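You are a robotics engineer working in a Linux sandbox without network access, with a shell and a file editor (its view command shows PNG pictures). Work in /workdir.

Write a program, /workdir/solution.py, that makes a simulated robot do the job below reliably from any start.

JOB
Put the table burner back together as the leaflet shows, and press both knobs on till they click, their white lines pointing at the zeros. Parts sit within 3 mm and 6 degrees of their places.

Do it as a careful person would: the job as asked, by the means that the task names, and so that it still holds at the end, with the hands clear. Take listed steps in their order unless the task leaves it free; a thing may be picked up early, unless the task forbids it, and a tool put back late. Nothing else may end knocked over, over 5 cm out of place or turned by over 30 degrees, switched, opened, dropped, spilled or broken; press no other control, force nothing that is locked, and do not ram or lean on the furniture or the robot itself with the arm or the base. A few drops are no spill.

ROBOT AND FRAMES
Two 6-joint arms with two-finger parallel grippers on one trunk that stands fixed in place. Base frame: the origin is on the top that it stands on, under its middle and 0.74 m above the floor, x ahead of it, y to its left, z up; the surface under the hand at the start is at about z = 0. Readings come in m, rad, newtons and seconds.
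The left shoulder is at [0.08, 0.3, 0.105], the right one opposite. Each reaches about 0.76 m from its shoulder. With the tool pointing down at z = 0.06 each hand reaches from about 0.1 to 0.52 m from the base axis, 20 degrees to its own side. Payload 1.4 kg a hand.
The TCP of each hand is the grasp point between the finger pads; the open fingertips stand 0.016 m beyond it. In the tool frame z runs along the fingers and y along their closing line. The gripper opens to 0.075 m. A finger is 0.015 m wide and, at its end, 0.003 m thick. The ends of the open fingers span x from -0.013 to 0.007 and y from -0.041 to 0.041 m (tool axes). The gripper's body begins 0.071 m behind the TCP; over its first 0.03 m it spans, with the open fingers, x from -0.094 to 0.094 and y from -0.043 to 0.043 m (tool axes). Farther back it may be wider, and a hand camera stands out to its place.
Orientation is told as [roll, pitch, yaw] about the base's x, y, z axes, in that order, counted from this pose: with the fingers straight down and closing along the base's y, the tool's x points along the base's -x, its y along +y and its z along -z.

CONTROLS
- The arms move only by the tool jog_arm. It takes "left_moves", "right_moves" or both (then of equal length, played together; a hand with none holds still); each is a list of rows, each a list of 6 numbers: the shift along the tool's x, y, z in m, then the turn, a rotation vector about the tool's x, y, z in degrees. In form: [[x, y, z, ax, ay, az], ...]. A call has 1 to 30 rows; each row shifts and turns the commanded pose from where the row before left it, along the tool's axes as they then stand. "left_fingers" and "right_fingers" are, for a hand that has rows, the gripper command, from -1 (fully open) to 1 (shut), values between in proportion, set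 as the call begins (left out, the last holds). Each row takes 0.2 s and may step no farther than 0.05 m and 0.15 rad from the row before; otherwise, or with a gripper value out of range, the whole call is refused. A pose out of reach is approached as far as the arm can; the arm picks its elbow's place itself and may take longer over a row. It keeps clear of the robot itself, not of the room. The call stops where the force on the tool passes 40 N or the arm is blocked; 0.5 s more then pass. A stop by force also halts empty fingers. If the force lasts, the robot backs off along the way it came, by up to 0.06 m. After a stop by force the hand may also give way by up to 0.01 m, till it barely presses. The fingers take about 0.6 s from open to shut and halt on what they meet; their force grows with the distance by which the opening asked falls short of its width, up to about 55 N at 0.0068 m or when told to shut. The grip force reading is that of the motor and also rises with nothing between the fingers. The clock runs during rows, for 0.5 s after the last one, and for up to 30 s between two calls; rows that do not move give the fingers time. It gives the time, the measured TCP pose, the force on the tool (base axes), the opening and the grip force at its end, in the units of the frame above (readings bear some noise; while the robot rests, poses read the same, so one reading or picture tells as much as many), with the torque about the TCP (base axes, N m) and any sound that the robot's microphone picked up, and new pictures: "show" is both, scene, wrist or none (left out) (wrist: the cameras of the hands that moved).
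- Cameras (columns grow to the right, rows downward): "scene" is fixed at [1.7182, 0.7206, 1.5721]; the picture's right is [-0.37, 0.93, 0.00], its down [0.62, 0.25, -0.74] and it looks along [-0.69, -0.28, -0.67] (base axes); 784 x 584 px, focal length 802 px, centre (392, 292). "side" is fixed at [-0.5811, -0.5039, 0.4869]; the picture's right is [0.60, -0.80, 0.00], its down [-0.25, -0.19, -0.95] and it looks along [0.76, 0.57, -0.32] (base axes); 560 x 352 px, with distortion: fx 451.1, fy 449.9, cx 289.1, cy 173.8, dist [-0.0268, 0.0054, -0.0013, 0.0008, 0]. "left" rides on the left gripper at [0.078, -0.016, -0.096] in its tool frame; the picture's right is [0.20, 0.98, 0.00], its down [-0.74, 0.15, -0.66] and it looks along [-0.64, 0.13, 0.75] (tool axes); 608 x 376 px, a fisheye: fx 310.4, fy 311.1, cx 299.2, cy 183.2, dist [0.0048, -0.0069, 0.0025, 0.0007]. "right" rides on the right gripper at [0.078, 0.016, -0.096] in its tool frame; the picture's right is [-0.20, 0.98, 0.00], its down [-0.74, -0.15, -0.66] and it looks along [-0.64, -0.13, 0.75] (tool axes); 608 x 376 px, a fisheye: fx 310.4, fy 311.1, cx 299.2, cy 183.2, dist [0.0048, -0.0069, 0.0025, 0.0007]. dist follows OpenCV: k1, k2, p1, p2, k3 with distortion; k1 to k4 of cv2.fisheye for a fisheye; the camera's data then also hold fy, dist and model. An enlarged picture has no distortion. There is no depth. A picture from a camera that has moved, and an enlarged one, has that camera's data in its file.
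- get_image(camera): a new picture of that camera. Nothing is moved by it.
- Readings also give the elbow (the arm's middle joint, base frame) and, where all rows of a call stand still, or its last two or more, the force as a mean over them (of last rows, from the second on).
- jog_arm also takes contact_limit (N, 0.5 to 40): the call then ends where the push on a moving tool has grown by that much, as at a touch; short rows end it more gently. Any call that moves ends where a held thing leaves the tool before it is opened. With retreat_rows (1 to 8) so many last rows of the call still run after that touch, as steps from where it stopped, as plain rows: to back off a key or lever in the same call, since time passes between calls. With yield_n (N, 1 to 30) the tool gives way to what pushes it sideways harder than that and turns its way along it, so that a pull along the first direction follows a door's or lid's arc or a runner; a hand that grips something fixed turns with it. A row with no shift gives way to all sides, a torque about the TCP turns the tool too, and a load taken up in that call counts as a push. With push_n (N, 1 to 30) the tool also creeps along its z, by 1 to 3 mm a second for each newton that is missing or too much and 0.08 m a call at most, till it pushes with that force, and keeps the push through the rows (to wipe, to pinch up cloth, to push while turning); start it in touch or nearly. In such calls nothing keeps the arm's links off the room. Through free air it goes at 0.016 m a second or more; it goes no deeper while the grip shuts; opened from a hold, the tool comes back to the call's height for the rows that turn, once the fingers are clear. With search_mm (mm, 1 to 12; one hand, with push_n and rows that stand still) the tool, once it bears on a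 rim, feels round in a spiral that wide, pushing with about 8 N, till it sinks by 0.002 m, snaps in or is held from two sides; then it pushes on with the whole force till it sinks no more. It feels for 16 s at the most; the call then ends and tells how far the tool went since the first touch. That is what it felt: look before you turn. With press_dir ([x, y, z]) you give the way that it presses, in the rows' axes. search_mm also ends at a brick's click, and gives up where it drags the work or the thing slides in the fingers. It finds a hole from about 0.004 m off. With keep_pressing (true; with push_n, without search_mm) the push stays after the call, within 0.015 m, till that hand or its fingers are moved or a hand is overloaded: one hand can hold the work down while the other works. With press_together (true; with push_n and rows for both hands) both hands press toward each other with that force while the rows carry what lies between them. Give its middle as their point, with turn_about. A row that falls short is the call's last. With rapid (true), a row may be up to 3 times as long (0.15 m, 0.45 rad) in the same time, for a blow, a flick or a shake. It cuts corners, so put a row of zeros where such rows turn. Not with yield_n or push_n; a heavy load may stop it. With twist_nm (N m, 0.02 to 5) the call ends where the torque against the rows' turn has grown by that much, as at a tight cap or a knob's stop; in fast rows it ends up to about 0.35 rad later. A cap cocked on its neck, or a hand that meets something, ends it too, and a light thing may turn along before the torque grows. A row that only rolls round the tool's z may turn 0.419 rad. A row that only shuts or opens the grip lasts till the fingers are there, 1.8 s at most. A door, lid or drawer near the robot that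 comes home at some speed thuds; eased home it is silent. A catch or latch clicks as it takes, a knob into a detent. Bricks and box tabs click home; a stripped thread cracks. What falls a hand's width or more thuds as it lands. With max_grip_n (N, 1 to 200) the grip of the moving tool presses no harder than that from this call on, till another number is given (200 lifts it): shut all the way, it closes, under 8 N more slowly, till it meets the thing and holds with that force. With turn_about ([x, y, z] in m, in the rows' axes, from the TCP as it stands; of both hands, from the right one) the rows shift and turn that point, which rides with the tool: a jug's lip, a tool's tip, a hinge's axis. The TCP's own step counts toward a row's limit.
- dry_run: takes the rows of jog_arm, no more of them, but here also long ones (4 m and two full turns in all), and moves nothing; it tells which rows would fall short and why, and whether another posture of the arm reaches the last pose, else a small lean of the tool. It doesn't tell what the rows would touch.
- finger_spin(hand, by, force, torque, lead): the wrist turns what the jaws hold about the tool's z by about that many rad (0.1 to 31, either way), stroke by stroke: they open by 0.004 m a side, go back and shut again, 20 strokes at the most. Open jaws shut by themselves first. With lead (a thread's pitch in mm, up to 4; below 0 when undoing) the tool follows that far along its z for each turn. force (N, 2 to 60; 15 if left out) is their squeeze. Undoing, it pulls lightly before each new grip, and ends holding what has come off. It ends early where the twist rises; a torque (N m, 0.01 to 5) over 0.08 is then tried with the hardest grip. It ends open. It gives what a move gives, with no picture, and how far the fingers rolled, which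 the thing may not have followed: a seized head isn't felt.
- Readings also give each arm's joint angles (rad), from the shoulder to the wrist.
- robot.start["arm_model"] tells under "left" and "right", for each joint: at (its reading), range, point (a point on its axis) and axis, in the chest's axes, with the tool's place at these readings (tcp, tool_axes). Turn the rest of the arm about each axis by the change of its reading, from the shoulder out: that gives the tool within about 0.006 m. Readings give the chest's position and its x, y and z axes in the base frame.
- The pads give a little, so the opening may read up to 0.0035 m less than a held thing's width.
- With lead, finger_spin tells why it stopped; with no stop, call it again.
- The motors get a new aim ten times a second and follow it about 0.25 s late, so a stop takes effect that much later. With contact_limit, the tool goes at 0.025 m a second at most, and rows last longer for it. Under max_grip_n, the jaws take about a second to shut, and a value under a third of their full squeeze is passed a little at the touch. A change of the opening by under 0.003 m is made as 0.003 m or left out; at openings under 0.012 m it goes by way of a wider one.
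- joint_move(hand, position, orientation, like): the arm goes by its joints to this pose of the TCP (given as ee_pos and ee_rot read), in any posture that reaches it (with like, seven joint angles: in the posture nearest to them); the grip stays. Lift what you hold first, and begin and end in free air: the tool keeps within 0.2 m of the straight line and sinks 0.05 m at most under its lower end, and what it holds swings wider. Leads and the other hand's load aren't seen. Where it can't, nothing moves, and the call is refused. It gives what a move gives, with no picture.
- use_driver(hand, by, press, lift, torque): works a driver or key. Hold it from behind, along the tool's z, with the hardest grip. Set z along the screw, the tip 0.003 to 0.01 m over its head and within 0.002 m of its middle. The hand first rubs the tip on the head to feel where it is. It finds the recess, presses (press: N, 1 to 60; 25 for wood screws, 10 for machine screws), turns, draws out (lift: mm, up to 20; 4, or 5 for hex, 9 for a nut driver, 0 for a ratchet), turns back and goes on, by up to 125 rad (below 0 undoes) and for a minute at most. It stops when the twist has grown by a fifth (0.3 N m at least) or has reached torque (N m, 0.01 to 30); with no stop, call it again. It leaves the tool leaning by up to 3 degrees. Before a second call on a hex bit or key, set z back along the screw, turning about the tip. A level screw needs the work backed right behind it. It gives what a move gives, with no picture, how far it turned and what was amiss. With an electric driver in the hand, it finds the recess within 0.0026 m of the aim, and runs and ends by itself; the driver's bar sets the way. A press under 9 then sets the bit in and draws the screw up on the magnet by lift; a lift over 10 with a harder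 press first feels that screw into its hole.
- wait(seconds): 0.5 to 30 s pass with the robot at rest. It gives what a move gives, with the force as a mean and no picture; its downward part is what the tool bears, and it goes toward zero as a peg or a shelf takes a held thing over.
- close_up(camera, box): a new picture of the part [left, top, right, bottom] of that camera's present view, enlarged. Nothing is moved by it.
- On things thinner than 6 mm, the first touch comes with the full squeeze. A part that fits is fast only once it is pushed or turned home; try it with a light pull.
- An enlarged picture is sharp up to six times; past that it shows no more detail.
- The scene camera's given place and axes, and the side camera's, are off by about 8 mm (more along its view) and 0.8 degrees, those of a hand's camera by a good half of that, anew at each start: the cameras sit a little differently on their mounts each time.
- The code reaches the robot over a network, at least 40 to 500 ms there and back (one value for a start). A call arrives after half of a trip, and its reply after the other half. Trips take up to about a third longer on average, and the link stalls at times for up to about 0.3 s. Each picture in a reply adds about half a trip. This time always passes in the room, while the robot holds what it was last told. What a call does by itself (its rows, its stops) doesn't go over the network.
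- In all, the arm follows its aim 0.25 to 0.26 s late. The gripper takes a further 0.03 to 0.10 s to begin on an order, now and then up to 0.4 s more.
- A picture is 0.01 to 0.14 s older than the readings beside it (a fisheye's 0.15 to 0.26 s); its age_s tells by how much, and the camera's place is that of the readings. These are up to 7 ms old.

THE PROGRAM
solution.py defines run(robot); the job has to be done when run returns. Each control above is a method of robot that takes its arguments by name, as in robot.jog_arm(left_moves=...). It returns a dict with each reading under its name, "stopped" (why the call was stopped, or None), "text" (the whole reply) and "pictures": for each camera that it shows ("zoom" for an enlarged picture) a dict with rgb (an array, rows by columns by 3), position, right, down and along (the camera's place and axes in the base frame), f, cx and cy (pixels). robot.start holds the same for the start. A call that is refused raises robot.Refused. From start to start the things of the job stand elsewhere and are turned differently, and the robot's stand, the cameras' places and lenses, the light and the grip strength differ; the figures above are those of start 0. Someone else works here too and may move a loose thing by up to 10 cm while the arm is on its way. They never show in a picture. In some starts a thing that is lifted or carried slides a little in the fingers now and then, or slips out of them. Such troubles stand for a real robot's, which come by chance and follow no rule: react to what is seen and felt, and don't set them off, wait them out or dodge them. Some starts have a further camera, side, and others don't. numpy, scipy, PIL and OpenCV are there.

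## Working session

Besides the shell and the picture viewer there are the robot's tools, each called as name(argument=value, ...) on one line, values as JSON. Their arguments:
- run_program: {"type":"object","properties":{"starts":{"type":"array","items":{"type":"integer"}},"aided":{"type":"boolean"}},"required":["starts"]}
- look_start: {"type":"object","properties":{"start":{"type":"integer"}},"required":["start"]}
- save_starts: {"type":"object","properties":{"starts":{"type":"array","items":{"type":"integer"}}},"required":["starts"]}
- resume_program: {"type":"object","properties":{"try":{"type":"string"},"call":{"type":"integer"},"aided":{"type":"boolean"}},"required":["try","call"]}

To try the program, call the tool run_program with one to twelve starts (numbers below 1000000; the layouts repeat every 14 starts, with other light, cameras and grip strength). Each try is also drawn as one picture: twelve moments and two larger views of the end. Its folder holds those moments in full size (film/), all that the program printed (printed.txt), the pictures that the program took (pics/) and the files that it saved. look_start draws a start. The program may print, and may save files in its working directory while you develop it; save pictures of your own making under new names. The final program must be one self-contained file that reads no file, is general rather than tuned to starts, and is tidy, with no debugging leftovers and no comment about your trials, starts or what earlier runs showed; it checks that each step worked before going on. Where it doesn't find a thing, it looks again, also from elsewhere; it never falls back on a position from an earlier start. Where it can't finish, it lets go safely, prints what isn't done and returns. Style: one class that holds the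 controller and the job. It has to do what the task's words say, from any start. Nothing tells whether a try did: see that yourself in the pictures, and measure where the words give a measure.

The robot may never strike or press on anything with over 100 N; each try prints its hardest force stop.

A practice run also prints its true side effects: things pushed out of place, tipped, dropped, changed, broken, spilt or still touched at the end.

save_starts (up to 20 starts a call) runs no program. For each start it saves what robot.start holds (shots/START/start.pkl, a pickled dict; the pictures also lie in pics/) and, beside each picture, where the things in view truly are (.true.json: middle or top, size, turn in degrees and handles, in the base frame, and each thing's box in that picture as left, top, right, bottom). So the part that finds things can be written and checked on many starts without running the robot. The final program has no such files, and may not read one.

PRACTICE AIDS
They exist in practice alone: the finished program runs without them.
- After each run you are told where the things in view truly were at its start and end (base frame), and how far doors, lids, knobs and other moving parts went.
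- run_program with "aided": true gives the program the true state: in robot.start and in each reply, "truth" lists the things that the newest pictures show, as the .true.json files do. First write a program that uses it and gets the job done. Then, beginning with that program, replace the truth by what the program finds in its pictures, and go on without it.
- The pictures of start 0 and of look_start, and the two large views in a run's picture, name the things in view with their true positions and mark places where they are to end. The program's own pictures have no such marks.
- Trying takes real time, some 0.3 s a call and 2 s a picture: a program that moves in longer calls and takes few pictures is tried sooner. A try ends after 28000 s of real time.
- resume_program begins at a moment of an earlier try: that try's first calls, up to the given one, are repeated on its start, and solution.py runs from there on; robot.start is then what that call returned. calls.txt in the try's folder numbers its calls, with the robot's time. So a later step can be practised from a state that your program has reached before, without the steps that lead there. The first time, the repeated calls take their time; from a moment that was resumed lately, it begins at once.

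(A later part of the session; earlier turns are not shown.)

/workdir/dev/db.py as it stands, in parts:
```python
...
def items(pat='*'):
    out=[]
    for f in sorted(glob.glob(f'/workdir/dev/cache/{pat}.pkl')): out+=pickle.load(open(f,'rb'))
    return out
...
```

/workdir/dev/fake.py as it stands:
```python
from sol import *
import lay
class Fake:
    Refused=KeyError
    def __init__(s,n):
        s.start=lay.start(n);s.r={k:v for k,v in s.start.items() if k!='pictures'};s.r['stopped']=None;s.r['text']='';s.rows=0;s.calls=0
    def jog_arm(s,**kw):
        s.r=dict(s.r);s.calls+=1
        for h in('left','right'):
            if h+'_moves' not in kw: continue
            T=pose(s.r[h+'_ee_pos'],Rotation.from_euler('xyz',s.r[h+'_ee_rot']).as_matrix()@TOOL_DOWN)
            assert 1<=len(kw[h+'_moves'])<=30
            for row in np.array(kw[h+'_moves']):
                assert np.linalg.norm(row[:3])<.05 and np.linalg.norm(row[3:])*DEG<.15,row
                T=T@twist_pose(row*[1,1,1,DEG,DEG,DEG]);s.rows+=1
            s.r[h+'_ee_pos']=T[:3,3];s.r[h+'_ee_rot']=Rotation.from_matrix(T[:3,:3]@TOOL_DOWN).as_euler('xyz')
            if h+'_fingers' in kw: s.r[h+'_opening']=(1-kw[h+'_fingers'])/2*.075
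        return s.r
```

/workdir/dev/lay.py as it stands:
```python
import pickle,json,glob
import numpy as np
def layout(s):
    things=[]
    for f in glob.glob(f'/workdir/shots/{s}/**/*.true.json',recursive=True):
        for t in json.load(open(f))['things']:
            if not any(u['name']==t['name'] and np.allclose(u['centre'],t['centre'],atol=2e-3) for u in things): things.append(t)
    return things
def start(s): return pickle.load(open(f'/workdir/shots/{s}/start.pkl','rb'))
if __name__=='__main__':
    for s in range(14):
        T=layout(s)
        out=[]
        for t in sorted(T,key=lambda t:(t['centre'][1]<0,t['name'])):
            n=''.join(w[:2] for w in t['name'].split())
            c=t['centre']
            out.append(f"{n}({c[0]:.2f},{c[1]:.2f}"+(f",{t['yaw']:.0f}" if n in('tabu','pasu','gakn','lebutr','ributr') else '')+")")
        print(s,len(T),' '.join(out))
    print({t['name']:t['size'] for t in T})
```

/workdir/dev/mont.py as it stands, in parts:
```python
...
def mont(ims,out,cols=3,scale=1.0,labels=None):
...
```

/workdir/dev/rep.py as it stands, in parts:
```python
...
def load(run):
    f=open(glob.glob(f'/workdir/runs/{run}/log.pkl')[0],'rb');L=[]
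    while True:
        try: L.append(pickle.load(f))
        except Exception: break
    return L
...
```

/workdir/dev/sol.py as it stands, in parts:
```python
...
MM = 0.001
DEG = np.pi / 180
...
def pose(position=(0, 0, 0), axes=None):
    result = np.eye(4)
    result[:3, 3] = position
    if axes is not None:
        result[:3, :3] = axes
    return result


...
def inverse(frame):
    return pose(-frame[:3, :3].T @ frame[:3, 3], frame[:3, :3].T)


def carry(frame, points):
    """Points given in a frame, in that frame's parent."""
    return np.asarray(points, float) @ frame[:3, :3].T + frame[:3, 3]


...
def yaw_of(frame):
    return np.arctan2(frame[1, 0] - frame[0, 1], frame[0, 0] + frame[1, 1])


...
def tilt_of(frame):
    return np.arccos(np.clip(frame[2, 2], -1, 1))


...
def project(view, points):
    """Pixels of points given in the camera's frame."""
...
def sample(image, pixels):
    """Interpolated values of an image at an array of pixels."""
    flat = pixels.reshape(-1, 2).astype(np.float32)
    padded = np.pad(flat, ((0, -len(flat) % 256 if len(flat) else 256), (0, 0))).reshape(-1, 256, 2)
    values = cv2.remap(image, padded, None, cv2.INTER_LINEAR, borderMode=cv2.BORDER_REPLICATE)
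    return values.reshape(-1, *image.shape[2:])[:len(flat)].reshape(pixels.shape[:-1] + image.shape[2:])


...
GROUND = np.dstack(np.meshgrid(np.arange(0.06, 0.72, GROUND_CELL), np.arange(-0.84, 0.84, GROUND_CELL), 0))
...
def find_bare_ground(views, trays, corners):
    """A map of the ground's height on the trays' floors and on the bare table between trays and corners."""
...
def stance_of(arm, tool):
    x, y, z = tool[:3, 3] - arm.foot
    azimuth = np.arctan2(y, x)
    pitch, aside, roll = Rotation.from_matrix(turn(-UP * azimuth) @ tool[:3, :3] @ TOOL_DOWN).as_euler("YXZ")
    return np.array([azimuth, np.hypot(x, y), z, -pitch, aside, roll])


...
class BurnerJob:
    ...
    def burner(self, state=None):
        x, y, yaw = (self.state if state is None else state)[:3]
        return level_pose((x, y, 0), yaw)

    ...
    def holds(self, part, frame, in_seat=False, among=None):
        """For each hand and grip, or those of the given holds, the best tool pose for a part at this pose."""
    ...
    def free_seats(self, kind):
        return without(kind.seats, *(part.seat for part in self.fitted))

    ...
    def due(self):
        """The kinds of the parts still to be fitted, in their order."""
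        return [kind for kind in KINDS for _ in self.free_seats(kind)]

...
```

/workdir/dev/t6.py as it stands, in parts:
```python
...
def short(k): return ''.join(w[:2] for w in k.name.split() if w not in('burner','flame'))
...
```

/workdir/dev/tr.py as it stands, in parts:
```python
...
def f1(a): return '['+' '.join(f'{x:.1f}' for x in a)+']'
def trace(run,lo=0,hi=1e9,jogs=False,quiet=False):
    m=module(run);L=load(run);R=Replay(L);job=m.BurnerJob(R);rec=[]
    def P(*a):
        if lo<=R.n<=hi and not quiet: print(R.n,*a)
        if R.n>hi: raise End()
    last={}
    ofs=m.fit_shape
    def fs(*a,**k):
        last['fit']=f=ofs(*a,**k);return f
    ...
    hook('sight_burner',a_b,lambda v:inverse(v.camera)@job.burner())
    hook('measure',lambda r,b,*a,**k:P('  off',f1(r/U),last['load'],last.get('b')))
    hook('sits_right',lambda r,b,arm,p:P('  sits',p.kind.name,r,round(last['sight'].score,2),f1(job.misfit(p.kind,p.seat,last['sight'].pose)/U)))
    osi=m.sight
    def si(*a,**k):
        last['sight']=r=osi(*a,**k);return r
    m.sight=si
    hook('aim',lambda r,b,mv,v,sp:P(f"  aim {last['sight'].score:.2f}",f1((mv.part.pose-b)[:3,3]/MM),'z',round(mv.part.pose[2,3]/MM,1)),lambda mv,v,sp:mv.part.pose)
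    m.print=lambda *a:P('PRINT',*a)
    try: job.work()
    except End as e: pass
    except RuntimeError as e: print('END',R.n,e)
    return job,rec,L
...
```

run_program(starts=[15,25,24,16,23,14,19,20,27], aided=true)

```text
start 15: the program ran to its end; ended at 602 s after 405 calls; force stops 0; side effects: none; picture: runs/013_start15/film.png
truly, at the start (base frame, m): table burner middle [0.309, 0.059, 0.033], turned -165.0 degrees; drip ring middle [0.269, 0.406, 0.011], turned -88.0 degrees; large burner body middle [0.466, 0.287, 0.022], turned -88.0 degrees; large flame crown middle [0.41, -0.247, 0.012], turned -86.0 degrees; large burner cap middle [0.298, 0.28, 0.011], turned -88.0 degrees; pan support middle [0.426, 0.408, 0.031], turned -88.0 degrees; drip ring middle [0.313, -0.382, 0.011], turned -86.0 degrees; small burner body middle [0.494, -0.24, 0.022], turned -86.0 degrees; small flame crown middle [0.381, 0.284, 0.012], turned -88.0 degrees; small burner cap middle [0.327, -0.253, 0.011], turned -86.0 degrees; pan support middle [0.469, -0.365, 0.031], turned -86.0 degrees; gas knob middle [0.231, 0.3, 0.016], turned -53.0 degrees; gas knob middle [0.144, -0.249, 0.012], turned 127.0 degrees; right burner tray middle [0.391, -0.324, 0.007], turned -86.0 degrees; left burner tray middle [0.353, 0.357, 0.007], turned -88.0 degrees; burner leaflet middle [0.645, 0.05, 0.133], turned -90.0 degrees
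truly, at the end (base frame, m): table burner middle [0.309, 0.059, 0.033], turned -165.0 degrees; drip ring middle [0.392, 0.053, 0.057], turned 134.0 degrees; large burner body middle [0.391, 0.052, 0.052], turned -88.0 degrees; large flame crown middle [0.392, 0.052, 0.073], turned -27.0 degrees; large burner cap middle [0.391, 0.052, 0.082], turned -43.0 degrees; pan support middle [0.392, 0.053, 0.071], turned -165.0 degrees; drip ring middle [0.241, 0.011, 0.057], turned 84.0 degrees; small burner body middle [0.241, 0.013, 0.052], turned 139.0 degrees; small flame crown middle [0.241, 0.013, 0.073], turned -133.0 degrees; small burner cap middle [0.241, 0.012, 0.082], turned 153.0 degrees; pan support middle [0.24, 0.012, 0.071], turned 15.0 degrees; gas knob middle [0.213, 0.117, 0.065], turned -165.0 degrees; gas knob middle [0.364, 0.157, 0.065], turned -164.0 degrees; red staff t-shirt middle [0.188, -0.587, 0.044], its own corners (two of the hem, then the upper outer ends) [[0.179, -0.493, 0.005], [0.207, -0.597, 0.002], [0.058, -0.506, 0.012], [0.247, -0.517, 0.001]], the middle of its top edge [0.155, -0.698, 0.005], 12% lying open; left burner tray middle [0.353, 0.357, 0.007], turned -88.0 degrees; right burner tray middle [0.391, -0.324, 0.007], turned -86.0 degrees
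318 Setback: the pan support slipped out of the left hand.
405 The burner is put together.

start 25: the program ran to its end; ended at 692 s after 438 calls; force stops 0; side effects: none; picture: runs/013_start25/film.png
truly, at the start (base frame, m): table burner middle [0.276, 0.045, 0.033], turned -150.0 degrees; drip ring middle [0.276, 0.429, 0.011], turned -88.0 degrees; large burner body middle [0.473, 0.31, 0.022], turned -88.0 degrees; large flame crown middle [0.4, -0.22, 0.012], turned -90.0 degrees; large burner cap middle [0.305, 0.303, 0.011], turned -88.0 degrees; pan support middle [0.433, 0.43, 0.031], turned -88.0 degrees; drip ring middle [0.293, -0.347, 0.011], turned -90.0 degrees; small burner body middle [0.485, -0.22, 0.022], turned -90.0 degrees; small flame crown middle [0.388, 0.306, 0.012], turned -88.0 degrees; small burner cap middle [0.317, -0.22, 0.011], turned -90.0 degrees; pan support middle [0.45, -0.342, 0.031], turned -90.0 degrees; gas knob middle [0.237, 0.324, 0.016], turned -53.0 degrees; gas knob middle [0.156, -0.235, 0.012], turned -63.0 degrees; right burner tray middle [0.375, -0.295, 0.007], turned -90.0 degrees; left burner tray middle [0.36, 0.38, 0.007], turned -88.0 degrees; burner leaflet middle [0.645, 0.05, 0.133], turned -90.0 degrees
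truly, at the end (base frame, m): table burner middle [0.276, 0.045, 0.033], turned -150.0 degrees; drip ring middle [0.357, 0.059, 0.057], turned -60.0 degrees; large burner body middle [0.357, 0.059, 0.052], turned -119.0 degrees; large flame crown middle [0.358, 0.059, 0.073], turned -27.0 degrees; large burner cap middle [0.358, 0.058, 0.082], turned 62.0 degrees; pan support middle [0.357, 0.058, 0.071], turned -150.0 degrees; drip ring middle [0.222, -0.019, 0.057], turned 77.0 degrees; small burner body middle [0.222, -0.018, 0.052], turned -75.0 degrees; small flame crown middle [0.222, -0.019, 0.073], turned -134.0 degrees; small burner cap middle [0.222, -0.019, 0.082], turned 150.0 degrees; pan support middle [0.222, -0.017, 0.071], turned -60.0 degrees; gas knob middle [0.168, 0.076, 0.065], turned -150.0 degrees; gas knob middle [0.304, 0.153, 0.065], turned -150.0 degrees; red staff t-shirt middle [0.188, -0.587, 0.044], its own corners (two of the hem, then the upper outer ends) [[0.179, -0.493, 0.005], [0.207, -0.597, 0.002], [0.058, -0.506, 0.012], [0.247, -0.517, 0.001]], the middle of its top edge [0.155, -0.698, 0.005], 12% lying open; left burner tray middle [0.36, 0.38, 0.007], turned -88.0 degrees; right burner tray middle [0.375, -0.295, 0.007], turned -90.0 degrees
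111 Setback: the drip ring slipped out of the left hand.
380 Setback: the left hand has no clear way.
380 Setback: the left hand has no clear way.
438 The burner is put together.

start 24: the program ran to its end; ended at 869 s after 440 calls; force stops 0; side effects: none; picture: runs/013_start24/film.png
truly, at the start (base frame, m): table burner middle [0.338, 0.1, 0.033], turned -103.0 degrees; drip ring middle [0.274, 0.549, 0.011], turned -100.0 degrees; large burner body middle [0.44, 0.39, 0.022], turned -100.0 degrees; large flame crown middle [0.4, -0.17, 0.012], turned -90.0 degrees; large burner cap middle [0.275, 0.42, 0.011], turned -100.0 degrees; pan support middle [0.428, 0.516, 0.031], turned -100.0 degrees; drip ring middle [0.293, -0.297, 0.011], turned -90.0 degrees; small burner body middle [0.485, -0.17, 0.022], turned -90.0 degrees; small flame crown middle [0.357, 0.405, 0.012], turned -100.0 degrees; small burner cap middle [0.317, -0.17, 0.011], turned -90.0 degrees; pan support middle [0.45, -0.292, 0.031], turned -90.0 degrees; gas knob middle [0.213, 0.455, 0.016], turned -65.0 degrees; gas knob middle [0.168, -0.204, 0.012], turned -9.0 degrees; right burner tray middle [0.375, -0.245, 0.007], turned -90.0 degrees; left burner tray middle [0.345, 0.484, 0.007], turned -100.0 degrees; burner leaflet middle [0.645, 0.1, 0.133], turned -90.0 degrees
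truly, at the end (base frame, m): table burner middle [0.338, 0.1, 0.033], turned -103.0 degrees; drip ring middle [0.383, 0.17, 0.057], turned 166.0 degrees; large burner body middle [0.383, 0.17, 0.052], turned 37.0 degrees; large flame crown middle [0.382, 0.169, 0.073], turned -88.0 degrees; large burner cap middle [0.383, 0.169, 0.082], turned -128.0 degrees; pan support middle [0.384, 0.17, 0.071], turned 167.0 degrees; drip ring middle [0.347, 0.018, 0.057], turned 47.0 degrees; small burner body middle [0.347, 0.018, 0.052], turned 92.0 degrees; small flame crown middle [0.347, 0.017, 0.073], turned 37.0 degrees; small burner cap middle [0.347, 0.017, 0.082], turned -12.0 degrees; pan support middle [0.347, 0.018, 0.071], turned -13.0 degrees; gas knob middle [0.278, 0.195, 0.065], turned -104.0 degrees; gas knob middle [0.242, 0.043, 0.065], turned -104.0 degrees; red staff t-shirt middle [0.188, -0.537, 0.044], its own corners (two of the hem, then the upper outer ends) [[0.179, -0.443, 0.005], [0.207, -0.547, 0.002], [0.058, -0.456, 0.012], [0.247, -0.467, 0.001]], the middle of its top edge [0.155, -0.648, 0.005], 12% lying open; left burner tray middle [0.345, 0.483, 0.007], turned -100.0 degrees; right burner tray middle [0.375, -0.245, 0.007], turned -90.0 degrees
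395 Setback: the knob needs another grip.
405 Setback: the fingers met something over the knob.
440 The burner is put together.

start 16: the program ran to its end; ended at 595 s after 385 calls; force stops 0; side effects: none; picture: runs/013_start16/film.png
truly, at the start (base frame, m): table burner middle [0.303, 0.062, 0.033], turned 159.0 degrees; drip ring middle [0.27, 0.451, 0.011], turned -88.0 degrees; large burner body middle [0.467, 0.333, 0.022], turned -88.0 degrees; large flame crown middle [0.39, -0.225, 0.012], turned -91.0 degrees; large burner cap middle [0.299, 0.326, 0.011], turned -88.0 degrees; pan support middle [0.427, 0.453, 0.031], turned -88.0 degrees; drip ring middle [0.281, -0.351, 0.011], turned -91.0 degrees; small burner body middle [0.475, -0.227, 0.022], turned -91.0 degrees; small flame crown middle [0.382, 0.329, 0.012], turned -88.0 degrees; small burner cap middle [0.307, -0.224, 0.011], turned -91.0 degrees; pan support middle [0.438, -0.348, 0.031], turned -91.0 degrees; gas knob middle [0.231, 0.346, 0.016], turned -53.0 degrees; gas knob middle [0.253, -0.252, 0.016], turned 90.0 degrees; right burner tray middle [0.364, -0.3, 0.007], turned -91.0 degrees; left burner tray middle [0.354, 0.403, 0.007], turned -88.0 degrees; burner leaflet middle [0.649, 0.092, 0.133], turned -90.0 degrees
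truly, at the end (base frame, m): table burner middle [0.303, 0.062, 0.033], turned 159.0 degrees; drip ring middle [0.366, 0.009, 0.057], turned 158.0 degrees; large burner body middle [0.367, 0.009, 0.052], turned -125.0 degrees; large flame crown middle [0.366, 0.009, 0.073], turned 113.0 degrees; large burner cap middle [0.366, 0.009, 0.082], turned -48.0 degrees; pan support middle [0.22, 0.065, 0.071], turned 159.0 degrees; drip ring middle [0.221, 0.063, 0.057], turned 84.0 degrees; small burner body middle [0.221, 0.064, 0.052], turned -37.0 degrees; small flame crown middle [0.22, 0.064, 0.073], turned -124.0 degrees; small burner cap middle [0.22, 0.064, 0.082], turned 158.0 degrees; pan support middle [0.367, 0.008, 0.071], turned -21.0 degrees; gas knob middle [0.404, 0.11, 0.065], turned 159.0 degrees; gas knob middle [0.259, 0.165, 0.065], turned 159.0 degrees; red staff t-shirt middle [0.188, -0.587, 0.044], its own corners (two of the hem, then the upper outer ends) [[0.179, -0.493, 0.005], [0.207, -0.597, 0.002], [0.058, -0.506, 0.012], [0.247, -0.517, 0.001]], the middle of its top edge [0.155, -0.698, 0.005], 12% lying open; left burner tray middle [0.354, 0.403, 0.007], turned -88.0 degrees; right burner tray middle [0.364, -0.3, 0.007], turned -91.0 degrees
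385 The burner is put together.

start 23: the program ran to its end; ended at 666 s after 403 calls; force stops 0; side effects: none; picture: runs/013_start23/film.png
truly, at the start (base frame, m): table burner middle [0.26, -0.15, 0.033], turned 81.0 degrees; drip ring middle [0.316, 0.303, 0.011], turned -99.0 degrees; large burner body middle [0.485, 0.147, 0.022], turned -99.0 degrees; large flame crown middle [0.4, -0.42, 0.012], turned -90.0 degrees; large burner cap middle [0.319, 0.174, 0.011], turned -99.0 degrees; pan support middle [0.47, 0.273, 0.031], turned -99.0 degrees; drip ring middle [0.293, -0.547, 0.011], turned -90.0 degrees; small burner body middle [0.485, -0.42, 0.022], turned -90.0 degrees; small flame crown middle [0.401, 0.161, 0.012], turned -99.0 degrees; small burner cap middle [0.317, -0.42, 0.011], turned -90.0 degrees; pan support middle [0.45, -0.542, 0.031], turned -90.0 degrees; gas knob middle [0.257, 0.208, 0.016], turned -64.0 degrees; gas knob middle [0.059, -0.459, 0.012], turned 36.0 degrees; left burner tray middle [0.389, 0.239, 0.007], turned -99.0 degrees; right burner tray middle [0.375, -0.495, 0.007], turned -90.0 degrees; burner leaflet middle [0.645, -0.15, 0.133], turned -90.0 degrees
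truly, at the end (base frame, m): table burner middle [0.26, -0.15, 0.033], turned 81.0 degrees; drip ring middle [0.246, -0.068, 0.057], turned 126.0 degrees; large burner body middle [0.22, -0.222, 0.052], turned -37.0 degrees; large flame crown middle [0.22, -0.222, 0.073], turned -144.0 degrees; large burner cap middle [0.219, -0.222, 0.082], turned -174.0 degrees; pan support middle [0.245, -0.068, 0.071], turned 171.0 degrees; drip ring middle [0.219, -0.223, 0.057], turned -70.0 degrees; small flame crown middle [0.245, -0.069, 0.073], turned 11.0 degrees; small burner cap middle [0.245, -0.069, 0.082], turned 156.0 degrees; pan support middle [0.22, -0.222, 0.071], turned -9.0 degrees; gas knob middle [0.327, -0.24, 0.065], turned 81.0 degrees; gas knob middle [0.059, -0.459, 0.012], turned 36.0 degrees; right burner tray middle [0.375, -0.495, 0.007], turned -90.0 degrees; left burner tray middle [0.389, 0.239, 0.007], turned -99.0 degrees; red staff t-shirt middle [0.188, -0.787, 0.044], its own corners (two of the hem, then the upper outer ends) [[0.179, -0.693, 0.005], [0.207, -0.797, 0.002], [0.058, -0.706, 0.012], [0.247, -0.717, 0.001]], the middle of its top edge [0.155, -0.898, 0.005], 12% lying open; filter screen middle [0.367, 0.318, -0.237], turned -90.0 degrees
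400 Setback: no hand can take a knob to its place.
400 Setback: no hand can take a knob to its place.
400 Setback: no hand can take a knob to its place.
400 Setback: no hand can take a knob to its place.
400 Setback: no hand can take a knob to its place.
400 Setback: no hand can take a knob to its place.
400 Setback: no hand can take a knob to its place.
400 Setback: no hand can take a knob to its place.
400 Setback: no hand can take a knob to its place.
400 Setback: no hand can take a knob to its place.
400 Setback: no hand can take a knob to its place.
400 Setback: no hand can take a knob to its place.
400 Setback: no hand can take a knob to its place.
400 Setback: no hand can take a knob to its place.
400 Setback: no hand can take a knob to its place.
400 Setback: no hand can take a knob to its place.
403 Not done: knob not fitted.

start 14: the program ran to its end; ended at 730 s after 422 calls; force stops 0; side effects: none; picture: runs/013_start14/film.png
truly, at the start (base frame, m): table burner middle [0.29, 0.1, 0.033], turned -60.0 degrees; drip ring middle [0.241, 0.541, 0.011], turned -98.0 degrees; large burner body middle [0.413, 0.388, 0.022], turned -98.0 degrees; large flame crown middle [0.333, -0.173, 0.012], turned -89.0 degrees; large burner cap middle [0.247, 0.412, 0.011], turned -98.0 degrees; pan support middle [0.396, 0.514, 0.031], turned -98.0 degrees; drip ring middle [0.229, -0.302, 0.011], turned -89.0 degrees; small burner body middle [0.418, -0.171, 0.022], turned -89.0 degrees; small flame crown middle [0.329, 0.4, 0.012], turned -98.0 degrees; small burner cap middle [0.25, -0.174, 0.011], turned -89.0 degrees; pan support middle [0.385, -0.294, 0.031], turned -89.0 degrees; gas knob middle [0.184, 0.444, 0.016], turned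 -63.0 degrees; gas knob middle [0.184, -0.198, 0.016], turned -124.0 degrees; right burner tray middle [0.31, -0.248, 0.007], turned -89.0 degrees; left burner tray middle [0.315, 0.478, 0.007], turned -98.0 degrees; burner leaflet middle [0.595, 0.1, 0.133], turned -90.0 degrees
truly, at the end (base frame, m): table burner middle [0.29, 0.1, 0.033], turned -60.0 degrees; drip ring middle [0.276, 0.183, 0.057], turned 164.0 degrees; large burner body middle [0.276, 0.182, 0.052], turned -113.0 degrees; large flame crown middle [0.275, 0.182, 0.073], turned -29.0 degrees; large burner cap middle [0.275, 0.182, 0.082], turned 97.0 degrees; pan support middle [0.275, 0.182, 0.071], turned 30.0 degrees; drip ring middle [0.352, 0.047, 0.057], turned -76.0 degrees; small burner body middle [0.353, 0.046, 0.052], turned -44.0 degrees; small flame crown middle [0.354, 0.046, 0.073], turned 22.0 degrees; small burner cap middle [0.354, 0.046, 0.082], turned 151.0 degrees; pan support middle [0.353, 0.047, 0.071], turned -60.0 degrees; gas knob middle [0.182, 0.128, 0.065], turned -61.0 degrees; gas knob middle [0.259, -0.007, 0.065], turned -60.0 degrees; left burner tray middle [0.315, 0.478, 0.007], turned -98.0 degrees; red staff t-shirt middle [0.138, -0.537, 0.044], its own corners (two of the hem, then the upper outer ends) [[0.129, -0.443, 0.005], [0.157, -0.547, 0.002], [0.008, -0.456, 0.012], [0.197, -0.467, 0.001]], the middle of its top edge [0.105, -0.648, 0.005], 12% lying open; right burner tray middle [0.31, -0.248, 0.007], turned -89.0 degrees
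113 Setback: the drip ring isn't where it was seen before.
383 Setback: the knob needs another grip.
422 The burner is put together.

start 19: the program ran to its end; ended at 636 s after 396 calls; force stops 0; side effects: none; picture: runs/013_start19/film.png
truly, at the start (base frame, m): table burner middle [0.321, 0.044, 0.033], turned -130.0 degrees; drip ring middle [0.246, 0.455, 0.011], turned -86.0 degrees; large burner body middle [0.447, 0.342, 0.022], turned -86.0 degrees; large flame crown middle [0.385, -0.226, 0.012], turned -90.0 degrees; large burner cap middle [0.279, 0.33, 0.011], turned -86.0 degrees; pan support middle [0.403, 0.461, 0.031], turned -86.0 degrees; drip ring middle [0.277, -0.352, 0.011], turned -90.0 degrees; small burner body middle [0.47, -0.226, 0.022], turned -90.0 degrees; small flame crown middle [0.362, 0.336, 0.012], turned -86.0 degrees; small burner cap middle [0.302, -0.225, 0.011], turned -90.0 degrees; pan support middle [0.434, -0.348, 0.031], turned -90.0 degrees; gas knob middle [0.211, 0.348, 0.016], turned -51.0 degrees; gas knob middle [0.242, -0.268, 0.016], turned -171.0 degrees; right burner tray middle [0.359, -0.3, 0.007], turned -90.0 degrees; left burner tray middle [0.332, 0.409, 0.007], turned -86.0 degrees; burner leaflet middle [0.645, 0.028, 0.133], turned -90.0 degrees
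truly, at the end (base frame, m): table burner middle [0.321, 0.044, 0.033], turned -130.0 degrees; drip ring middle [0.393, 0.086, 0.057], turned -176.0 degrees; large burner body middle [0.393, 0.085, 0.052], turned -141.0 degrees; large flame crown middle [0.393, 0.085, 0.073], turned -115.0 degrees; large burner cap middle [0.393, 0.085, 0.082], turned -65.0 degrees; pan support middle [0.392, 0.086, 0.071], turned -131.0 degrees; drip ring middle [0.293, -0.035, 0.057], turned 50.0 degrees; small burner body middle [0.292, -0.033, 0.052], turned -70.0 degrees; small flame crown middle [0.291, -0.033, 0.073], turned -83.0 degrees; small burner cap middle [0.291, -0.033, 0.082], turned -130.0 degrees; pan support middle [0.292, -0.035, 0.071], turned -40.0 degrees; gas knob middle [0.31, 0.155, 0.065], turned -130.0 degrees; gas knob middle [0.21, 0.036, 0.065], turned -130.0 degrees; red staff t-shirt middle [0.188, -0.587, 0.044], its own corners (two of the hem, then the upper outer ends) [[0.179, -0.493, 0.005], [0.207, -0.597, 0.002], [0.058, -0.506, 0.012], [0.247, -0.517, 0.001]], the middle of its top edge [0.155, -0.698, 0.005], 12% lying open; left burner tray middle [0.332, 0.409, 0.007], turned -86.0 degrees; right burner tray middle [0.359, -0.3, 0.007], turned -90.0 degrees
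396 The burner is put together.

start 20: the program ran to its end; ended at 804 s after 435 calls; force stops 0; side effects: none; picture: runs/013_start20/film.png
truly, at the start (base frame, m): table burner middle [0.288, 0.021, 0.033], turned 21.0 degrees; drip ring middle [0.269, 0.41, 0.011], turned -87.0 degrees; large burner body middle [0.467, 0.293, 0.022], turned -87.0 degrees; large flame crown middle [0.401, -0.256, 0.012], turned -95.0 degrees; large burner cap middle [0.299, 0.285, 0.011], turned -87.0 degrees; pan support middle [0.427, 0.413, 0.031], turned -87.0 degrees; drip ring middle [0.283, -0.372, 0.011], turned -95.0 degrees; small burner body middle [0.486, -0.264, 0.022], turned -95.0 degrees; small flame crown middle [0.382, 0.289, 0.012], turned -87.0 degrees; small burner cap middle [0.319, -0.248, 0.011], turned -95.0 degrees; pan support middle [0.44, -0.382, 0.031], turned -95.0 degrees; gas knob middle [0.231, 0.304, 0.016], turned -52.0 degrees; gas knob middle [0.239, -0.251, 0.016], turned -126.0 degrees; right burner tray middle [0.369, -0.328, 0.007], turned -95.0 degrees; left burner tray middle [0.354, 0.362, 0.007], turned -87.0 degrees; burner leaflet middle [0.645, 0.05, 0.133], turned -90.0 degrees
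truly, at the end (base frame, m): table burner middle [0.288, 0.021, 0.033], turned 21.0 degrees; drip ring middle [0.352, 0.076, 0.057], turned 170.0 degrees; large burner body middle [0.205, 0.02, 0.052], turned -156.0 degrees; large flame crown middle [0.205, 0.02, 0.073], turned -14.0 degrees; large burner cap middle [0.206, 0.02, 0.082], turned 24.0 degrees; pan support middle [0.351, 0.075, 0.071], turned -159.0 degrees; drip ring middle [0.206, 0.02, 0.057], turned 74.0 degrees; small burner body middle [0.352, 0.075, 0.052], turned -30.0 degrees; small flame crown middle [0.351, 0.075, 0.073], turned -142.0 degrees; small burner cap middle [0.351, 0.075, 0.082], turned 165.0 degrees; pan support middle [0.206, 0.02, 0.071], turned -69.0 degrees; gas knob middle [0.389, -0.026, 0.065], turned 20.0 degrees; gas knob middle [0.243, -0.081, 0.065], turned 21.0 degrees; red staff t-shirt middle [0.188, -0.587, 0.044], its own corners (two of the hem, then the upper outer ends) [[0.179, -0.493, 0.005], [0.207, -0.597, 0.002], [0.058, -0.506, 0.012], [0.247, -0.517, 0.001]], the middle of its top edge [0.155, -0.698, 0.005], 12% lying open; left burner tray middle [0.354, 0.362, 0.007], turned -87.0 degrees; right burner tray middle [0.369, -0.328, 0.007], turned -95.0 degrees
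90 Setback: the drip ring slipped out of the left hand.
103 Setback: the drip ring slipped out of the left hand.
435 The burner is put together.

start 27: the program ran to its end; ended at 631 s after 414 calls; force stops 0; side effects: none; picture: runs/013_start27/film.png
truly, at the start (base frame, m): table burner middle [0.296, 0.051, 0.033], turned 166.0 degrees; drip ring middle [0.221, 0.47, 0.011], turned -90.0 degrees; large burner body middle [0.414, 0.344, 0.022], turned -90.0 degrees; large flame crown middle [0.339, -0.181, 0.012], turned -87.0 degrees; large burner cap middle [0.246, 0.343, 0.011], turned -90.0 degrees; pan support middle [0.378, 0.465, 0.031], turned -90.0 degrees; drip ring middle [0.238, -0.313, 0.011], turned -87.0 degrees; small burner body middle [0.424, -0.177, 0.022], turned -87.0 degrees; small flame crown middle [0.329, 0.343, 0.012], turned -90.0 degrees; small burner cap middle [0.256, -0.185, 0.011], turned -87.0 degrees; pan support middle [0.395, -0.3, 0.031], turned -87.0 degrees; gas knob middle [0.179, 0.366, 0.016], turned -55.0 degrees; gas knob middle [0.183, -0.199, 0.016], turned -144.0 degrees; right burner tray middle [0.318, -0.257, 0.007], turned -87.0 degrees; left burner tray middle [0.304, 0.418, 0.007], turned -90.0 degrees; burner leaflet middle [0.595, 0.1, 0.133], turned -90.0 degrees
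truly, at the end (base frame, m): table burner middle [0.296, 0.051, 0.033], turned 166.0 degrees; drip ring middle [0.366, 0.005, 0.057], turned 167.0 degrees; large burner body middle [0.365, 0.005, 0.052], turned 170.0 degrees; large flame crown middle [0.365, 0.005, 0.073], turned -116.0 degrees; large burner cap middle [0.366, 0.006, 0.082], turned -163.0 degrees; pan support middle [0.365, 0.005, 0.071], turned 166.0 degrees; drip ring middle [0.214, 0.042, 0.057], turned 83.0 degrees; small burner body middle [0.214, 0.043, 0.052], turned 124.0 degrees; small flame crown middle [0.214, 0.044, 0.073], turned 166.0 degrees; small burner cap middle [0.214, 0.044, 0.082], turned 139.0 degrees; pan support middle [0.215, 0.042, 0.071], turned -14.0 degrees; gas knob middle [0.392, 0.11, 0.065], turned 167.0 degrees; gas knob middle [0.24, 0.147, 0.065], turned 165.0 degrees; left burner tray middle [0.304, 0.418, 0.007], turned -90.0 degrees; red staff t-shirt middle [0.138, -0.537, 0.044], its own corners (two of the hem, then the upper outer ends) [[0.129, -0.443, 0.005], [0.157, -0.547, 0.002], [0.008, -0.456, 0.012], [0.197, -0.467, 0.001]], the middle of its top edge [0.105, -0.648, 0.005], 12% lying open; right burner tray middle [0.318, -0.257, 0.007], turned -87.0 degrees
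414 The burner is put together.
```

```bash
cd /workdir/dev; cp -r ../src src_013; cat o3.txt | grep -c . ; grep FAIL o3.txt o1.txt o2.txt | cut -c1-250; python lay.py | sed -n 10p; export OMP_NUM_THREADS=1 OPENBLAS_NUM_THREADS=1; cat > trs.sh <<'EOF'
#!/bin/bash
# usage: trs.sh 013 23 25 ...   (traces + final job pickles, two at a time)
export OMP_NUM_THREADS=1 OPENBLAS_NUM_THREADS=1
r=$1; shift; cd /workdir/dev; echo "$@" | tr ' ' '\n' | xargs -P2 -I{} sh -c "python tr.py ${r}_start{} 0 9999 -j > tr/${r}_{}.txt 2>&1"
EOF
chmod +x trs.sh; python - <<'EOF'
s=open('tr.py').read()
s=s.replace("    m.print=lambda *a:P('PRINT',*a)\n","""    def pr(*a):
        P('PRINT',*a);snap(m,job,f'tr/{run}_{R.n}.pkl')
    m.print=pr
""")
s=s.replace("def trace(","""class _P(pickle.Pickler):
    def persistent_id(s,o): return s.ids.get(id(o))
def consts(m):
    d={}
    for i,k in enumerate(m.KINDS):
        d['k',i]=k
        for j,x in enumerate(k.seats): d['s',i,j]=x
        for j,x in enumerate(k.grips): d['g',i,j]=x
    return d
def snap(m,job,path):
    d={k:v for k,v in vars(job).items() if k!='robot' and not callable(v)}
    d['surveys']=[Record(**{k:x for k,x in vars(v).items() if k!='tone'}) for v in job.surveys]
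    with open(path,'wb') as f:
        p=_P(f);p.ids={id(v):k for k,v in consts(m).items()};p.dump(d)
def unsnap(path):
    import sol
    u=pickle.Unpickler(open(path,'rb'));c=consts(sol)
    class U_(pickle.Unpickler):
        def persistent_load(s,k): return c[k]
    job=object.__new__(sol.BurnerJob);vars(job).update(U_(open(path,'rb')).load())
    for v in job.surveys: v.tone=np.log(cv2.GaussianBlur(v.rgb.astype(np.float32),(0,0),.7)+20)
    return job
def trace(""")
open('tr.py','w').write(s)
EOF
./trs.sh 013 23 25 24 20; tail -32 tr/013_23.txt | head -12 | cut -c1-200
```

```text
28
o3.txt:9 9 [ 137. -238.] knL0:2.9>(119,35,0) knR0:1.0 FAIL RuntimeError('no hand can take a knob to its place') 7s
o3.txt:23 9 [ 164. -259.] knL0:2.9>(119,35,0) knR0:1.0 FAIL RuntimeError('no hand can take a knob to its place') 21s
o2.txt:33 5 11 *(398,-313) pasuR0:11.5>(432,-191,4) *(129,339) FAIL RuntimeError('no hand can take a knob to its place') 30s
9 16 drri(0.32,0.30) gakn(0.26,0.21,-64) labubo(0.48,0.15) labuca(0.32,0.17) lebutr(0.39,0.24,-99) pasu(0.47,0.27,-99) smflcr(0.40,0.16) bule(0.65,-0.15) drri(0.29,-0.55) gakn(0.06,-0.46,36) laflcr(0.40,-0.42) pasu(0.45,-0.54,-90) ributr(0.38,-0.49,-90) smbubo(0.48,-0.42) smbuca(0.32,-0.42) tabu(0.26,-0.15,81)
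390     jog 6  [327.0 -245.3 111.8] F [0.3, 0.7, 0.2] op 0.011 56.0  
391   off [-0.7 1.5 34.0 -0.1 -0.1 0.3] load 0.77/90 d[0.5 -0.2 -0.9 -0.4 -0.3 0.0] burner 0.69/115 d[-0.5 0.5 0.5]
392     jog 3  [328.2 -245.6 95.0] F [0.7, -0.6, 1.1] op 0.011 55.8  
393   off [0.1 0.1 16.5 -0.1 -0.1 -0.0] load 0.75/90 d[-0.1 0.0 -0.1 0.1 0.0 -0.1] burner 0.65/82 d[-0.4 -0.5 -0.2]
394     jog 1  [328.2 -245.9 92.4] F [-0.4, -0.1, 1.0] op 0.011 55.8  
395     jog 1 {'contact_limit': 9} [327.9 -244.9 87.9] F [-0.5, 0.5, 0.6] op 0.011 55.6  
396     jog 10 {'push_n': 30, 'press_dir': [0.09950188893813482, 0.003496379742479189, 0.9950312303774386]} [321.6 -244.2 74.2] F [3.3, -3.3, 27.3] op 0.011 56.4  ['heard: snap']
397     jog 8 {'push_n': 2, 'press_dir': [0.09950188893813482, 0.003496379742479189, 0.9950312303774386]} [324.0 -243.9 77.9] F [-2.5, -1.2, 4.9] op 0.011 55.9  
398     jog 2  [324.8 -245.4 77.6] F [-1.8, -0.2, 1.8] op 0.0213 0.1  
399     jog 4  [328.4 -243.2 102.1] F [-0.7, -0.6, -0.1] op 0.0213 0.0  
400    burner 0.68/63 d[0.7 0.2 -0.8]
400   sits knob True 0.72 [-0.3 -0.8 -0.8 -0.3 -0.2 -0.0]
```

```bash
cd /workdir/dev; ls tr/*.pkl; cat > g1.py <<'EOF'
"""Ground map and loose parts of a snapshot. usage: g1.py snap.pkl ..."""
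from tr import *
from t6 import short
S=np.array([DEG,MM,MM,DEG,DEG,DEG])
def ground(job):
    H=find_bare_ground(job.surveys,job.trays,[a.foot for a in job.arms]+[np.zeros(3)])
    im=np.zeros((*H.shape,3),np.uint8);w=np.zeros(H.shape)
    for v in job.surveys:
        p=carry(inverse(v.camera),GROUND);ww=v.ground/np.linalg.norm(p,axis=-1);c=sample(v.rgb,project(v,p));im[ww>w]=c[ww>w];w=np.maximum(w,ww)
    im[H==0]=im[H==0]*.6+(0,100,0);im[H>0]=im[H>0]*.7+(70,0,0)
    return np.ascontiguousarray(im.transpose(1,0,2)[::-1,::-1])
def hs(holds,n=4): return [(h.arm.hand[0],round(h.grip.width/MM),round(float(h.cost),1),(stance_of(h.arm,h.tool)/S).round().astype(int).tolist()) for h in holds[:n]]
if __name__=='__main__':
  ims=[]
  for f in sys.argv[1:]:
    job=unsnap(f);ims.append(ground(job))
    print([(short(p.kind),(p.pose[:3,3]/MM).round().tolist(),round(yaw_of(p.pose)/DEG),round(tilt_of(p.pose)/DEG),round(p.merit)) for p in job.loose],'back',job.back)
    k=job.due()[0]
    for p in job.loose:
        if p.kind is k: print(' picks',hs(job.holds(p,p.pose)));print(' places',hs(job.holds(p,job.burner()@job.free_seats(k)[0],True)))
  mont(ims,'o.png',2,1.5)
EOF
python g1.py tr/013_start23_400.pkl tr/013_start25_380.pkl tr/013_start24_395.pkl tr/013_start24_405.pkl; awk '$1>=366 && $1<=384' tr/013_25.txt | cut -c1-170;  awk '$1>=388 && $1<=414' tr/013_24.txt | cut -c1-240
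```

```text
tr/013_start20_103.pkl
tr/013_start20_435.pkl
tr/013_start20_90.pkl
tr/013_start23_400.pkl
tr/013_start23_403.pkl
tr/013_start24_395.pkl
tr/013_start24_405.pkl
tr/013_start24_440.pkl
tr/013_start25_111.pkl
tr/013_start25_380.pkl
tr/013_start25_438.pkl
[('smca', [740.0, -389.0, 4.0], 0, 0, 17), ('kn', [654.0, -712.0, 6.0], 136, 0, 32)] back 0.7630139315496361
 picks []
 places [('r', 12, 0.7, [35, 360, 79, 4, -4, -45]), ('r', 12, 0.8, [36, 359, 79, 9, -8, -44]), ('r', 12, 1.0, [35, 360, 79, 0, 0, -45]), ('r', 12, 1.1, [36, 358, 79, 12, -12, -44])]
[('kn', [94.0, -131.0, -0.0], -128, 0, 62)] back 0.5309997997941279
 picks [('r', 12, 0.9, [77, 170, 26, 5, 11, 65]), ('r', 12, 1.2, [77, 170, 26, 7, 15, 64]), ('r', 34, 1.2, [80, 168, 26, 11, -5, -27]), ('r', 12, 1.7, [77, 170, 26, 10, 20, 64])]
 places [('l', 12, 0.5, [-32, 281, 79, 5, -3, -29]), ('l', 12, 0.6, [-32, 282, 79, 0, 0, -29]), ('l', 12, 0.7, [-32, 281, 79, 11, -6, -28]), ('l', 12, 1.0, [-32, 280, 79, 15, -8, -28])]
[('kn', [158.0, -204.0, -2.0], -9, 0, 43)] back 0.5068495715040384
 picks [('r', 34, 1.5, [43, 139, 24, 0, 0, 127]), ('r', 12, 2.2, [45, 138, 25, -18, -13, 34]), ('r', 12, 3.1, [44, 136, 25, -9, -7, 36]), ('r', 12, 3.1, [45, 139, 24, -25, -17, 32])]
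 places [('l', 12, 0.5, [-57, 304, 79, 4, 4, 44]), ('l', 12, 0.5, [-57, 305, 79, 0, 0, 44]), ('r', 12, 0.6, [63, 384, 79, 0, 0, 104]), ('l', 12, 0.7, [-57, 303, 79, 9, 8, 43])]
[('kn', [157.0, -203.0, -2.0], -9, 0, 59)] back 0.5068495715040384
 picks [('r', 12, 2.2, [45, 137, 25, -18, -13, 34]), ('r', 12, 3.0, [45, 136, 25, -9, -7, 36]), ('r', 12, 3.1, [45, 138, 24, -25, -17, 32]), ('r', 34, 3.2, [45, 137, 25, -14, 17, -51])]
 places [('l', 12, 0.5, [-57, 304, 79, 4, 4, 44]), ('l', 12, 0.5, [-57, 305, 79, 0, 0, 44]), ('r', 12, 0.6, [63, 384, 79, 0, 0, 104]), ('l', 12, 0.7, [-57, 303, 79, 9, 8, 43])]
366     jog 4 {'contact_limit': 9} [148.2 -240.0 27.1] F [1.7, 0.1, -0.5] op 0.027 0.1  
367     jog 2  [148.7 -239.8 26.8] F [1.6, 0.1, 0.2] op 0.0114 58.9  
367   picked opening 0.0114
368     jog 7  [148.7 -239.8 103.1] F [0.1, -0.3, -0.4] op 0.0114 58.7  
369     jog 18  [96.6 -133.1 108.4] F [1.1, 1.2, 0.9] op 0.0114 59.2  
370     jog 3  [96.0 -132.0 97.2] F [0.6, -0.1, -0.2] op 0.0114 59.0  
372     jog 5  [97.9 -132.3 43.4] F [-0.1, -0.4, 0.3] op 0.0114 58.8  
373     jog 5 {'contact_limit': 9} [95.2 -131.3 26.6] F [0.4, -0.1, -1.3] op 0.0114 59.0 stopped in row 5 (right hand): the force on the tool changed by as much as was as
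374     jog 2 {'contact_limit': 9} [94.6 -131.8 26.2] F [-0.9, -2.1, 0.1] op 0.0114 59.2 stopped in row 2 (right hand): the force on the tool changed by as much as was as
375     jog 2  [95.1 -131.4 26.6] F [0.3, 0.6, 0.0] op 0.0213 0.1  
376     jog 4  [94.7 -132.1 52.2] F [0.2, -0.6, -1.1] op 0.0213 0.1  
376 PLAN knob left cost 1.5 w12  [-86 430  26   0   0  48] [-32 282  79   0   0 -29] t 564.8
377     jog 4  [93.7 -132.7 97.2] F [-0.4, 0.1, -0.7] op 0.0213 0.1  
378     jog 30  [245.6 -434.1 152.2] F [-3.5, 1.9, -2.5] op 0.0213 0.1  
379     jog 1  [239.1 -447.0 155.6] F [-1.4, 2.3, -2.0] op 0.0213 0.0  
380     jog 2  [235.9 -448.4 155.7] F [-1.3, 1.3, -0.2] op 0.0213 0.0  
380 PRINT Setback: the left hand has no clear way.
380 PLAN knob left cost 5.5 w12  [-86 430  26   0   0  48] [-32 282  79   0   0 -29] t 574.9
380 PRINT Setback: the left hand has no clear way.
380 PLAN knob right cost 5.8 w12 relay [ 77 170  26  10  20  64] [ 71 201  26  15 -16 -46] t 574.9
381     jog 2  [236.0 447.6 154.0] F [0.4, 0.4, 0.6] op 0.0213 0.0  
382     jog 2  [236.4 447.9 155.2] F [-0.4, -0.4, -1.1] op 0.0213 0.1  
383     jog 30  [108.8 -135.6 96.8] F [-1.7, -1.7, -0.8] op 0.0274 0.1  
384     jog 1  [97.4 -135.1 96.8] F [1.0, 0.2, 0.3] op 0.0274 0.0  
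388     jog 4  [261.7 196.6 102.9] F [1.1, -0.6, -1.4] op 0.0213 0.0  
389    burner 0.73/82 d[0.2 -0.1 0.5]
389   sits knob True 0.72 [-0.2 0.4 -0.2 0.2 -0.0 -0.3]
389 PLAN knob right cost 2.2 w34  [ 45 138  31   4  -5 -53] [ 64 380  79   6   1  13] t 756.0
390     jog 1  [261.4 196.6 111.6] F [-0.3, -0.2, -1.7] op 0.0213 0.1  
391     jog 18  [234.7 448.2 156.7] F [-2.3, 0.0, -1.1] op 0.0213 0.2  
392     jog 2  [236.2 447.9 155.1] F [-0.7, -0.9, 0.2] op 0.0213 0.1  
393     jog 23  [158.0 -202.7 96.6] F [1.2, 0.1, 0.8] op 0.0487 0.1  
394     jog 3  [157.1 -203.3 86.0] F [0.9, -1.2, 1.1] op 0.0487 0.0  
395 PRINT Setback: the knob needs another grip.
395 PLAN knob right cost 3.2 w34  [ 43 139  24   0   0 127] [ 64 380  79   0   0  13] t 771.8
396     jog 1  [157.3 -203.8 95.1] F [-0.3, 0.4, -1.2] op 0.0487 0.1  
397     jog 28  [161.9 -203.1 97.0] F [-0.8, 1.3, 0.7] op 0.0487 0.1  
398     jog 3  [160.9 -205.2 87.0] F [-0.2, 1.3, 1.1] op 0.0487 0.0  
399   aim 0.70 [-0.8 0.6 -2.3] z -1.9
400     jog 4  [160.8 -203.4 49.9] F [-0.5, 0.2, 1.0] op 0.0487 0.2  
401   aim 0.71 [-0.7 0.1 -0.1] z -1.9
402     jog 1  [160.1 -201.9 46.4] F [0.6, -1.1, -1.7] op 0.0487 0.1  ["right hand out of reach, approached as far as the arm can: row 1 (row 1: the arm would meet the robot's body; short by 0.003 m and 0.017 rad)"]
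403     jog 5 {'contact_limit': 9} [160.8 -202.1 44.9] F [-0.4, 0.6, 1.1] op 0.0487 0.1  ["right hand out of reach, approached as far as the arm can: row 1 (row 1: the arm would meet the robot's body; short by 0.003 m and 0.0 rad)"]
404     jog 5 {'contact_limit': 9} [160.7 -202.1 44.8] F [1.0, 0.3, 0.1] op 0.0487 0.1  ["right hand out of reach, approached as far as the arm can: row 1 (row 1: the arm would meet the robot's body; short by 0.004 m and 0.0 rad)"]
405     jog 1  [160.7 -202.2 44.8] F [-0.3, -0.2, 0.5] op 0.0487 0.1  ["right hand out of reach, approached as far as the arm can: row 1 (row 1: the arm would meet the robot's body; short by 0.007 m and 0.017 rad)"]
405 PRINT Setback: the fingers met something over the knob.
405 PLAN knob right cost 5.0 w12  [ 45 136  25  -9  -7  36] [ 64 383  80  -2  11 -77] t 795.9
406     jog 5  [159.4 -203.4 96.3] F [0.5, -0.6, -0.6] op 0.0487 0.0  
407     jog 15  [157.3 -205.7 95.7] F [-0.8, -0.4, -0.3] op 0.0269 0.1  
408     jog 3  [157.6 -204.7 87.6] F [-0.5, 0.4, -0.9] op 0.0269 0.0  
409   aim 0.65 [0.4 0.8 -2.6] z -2.5
410     jog 4  [156.9 -205.0 51.2] F [0.2, 0.1, 1.2] op 0.0269 0.0  
411   aim 0.72 [-1.2 0.3 1.6] z -1.0
412     jog 1  [156.1 -206.3 44.7] F [0.8, 0.9, -0.3] op 0.0269 0.1  
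413     jog 4 {'contact_limit': 9} [156.6 -204.8 25.8] F [0.3, 0.2, 0.5] op 0.0269 0.0  
414     jog 2  [156.4 -205.0 25.3] F [0.3, -1.2, 2.7] op 0.0112 50.2  
414   picked opening 0.0112
```

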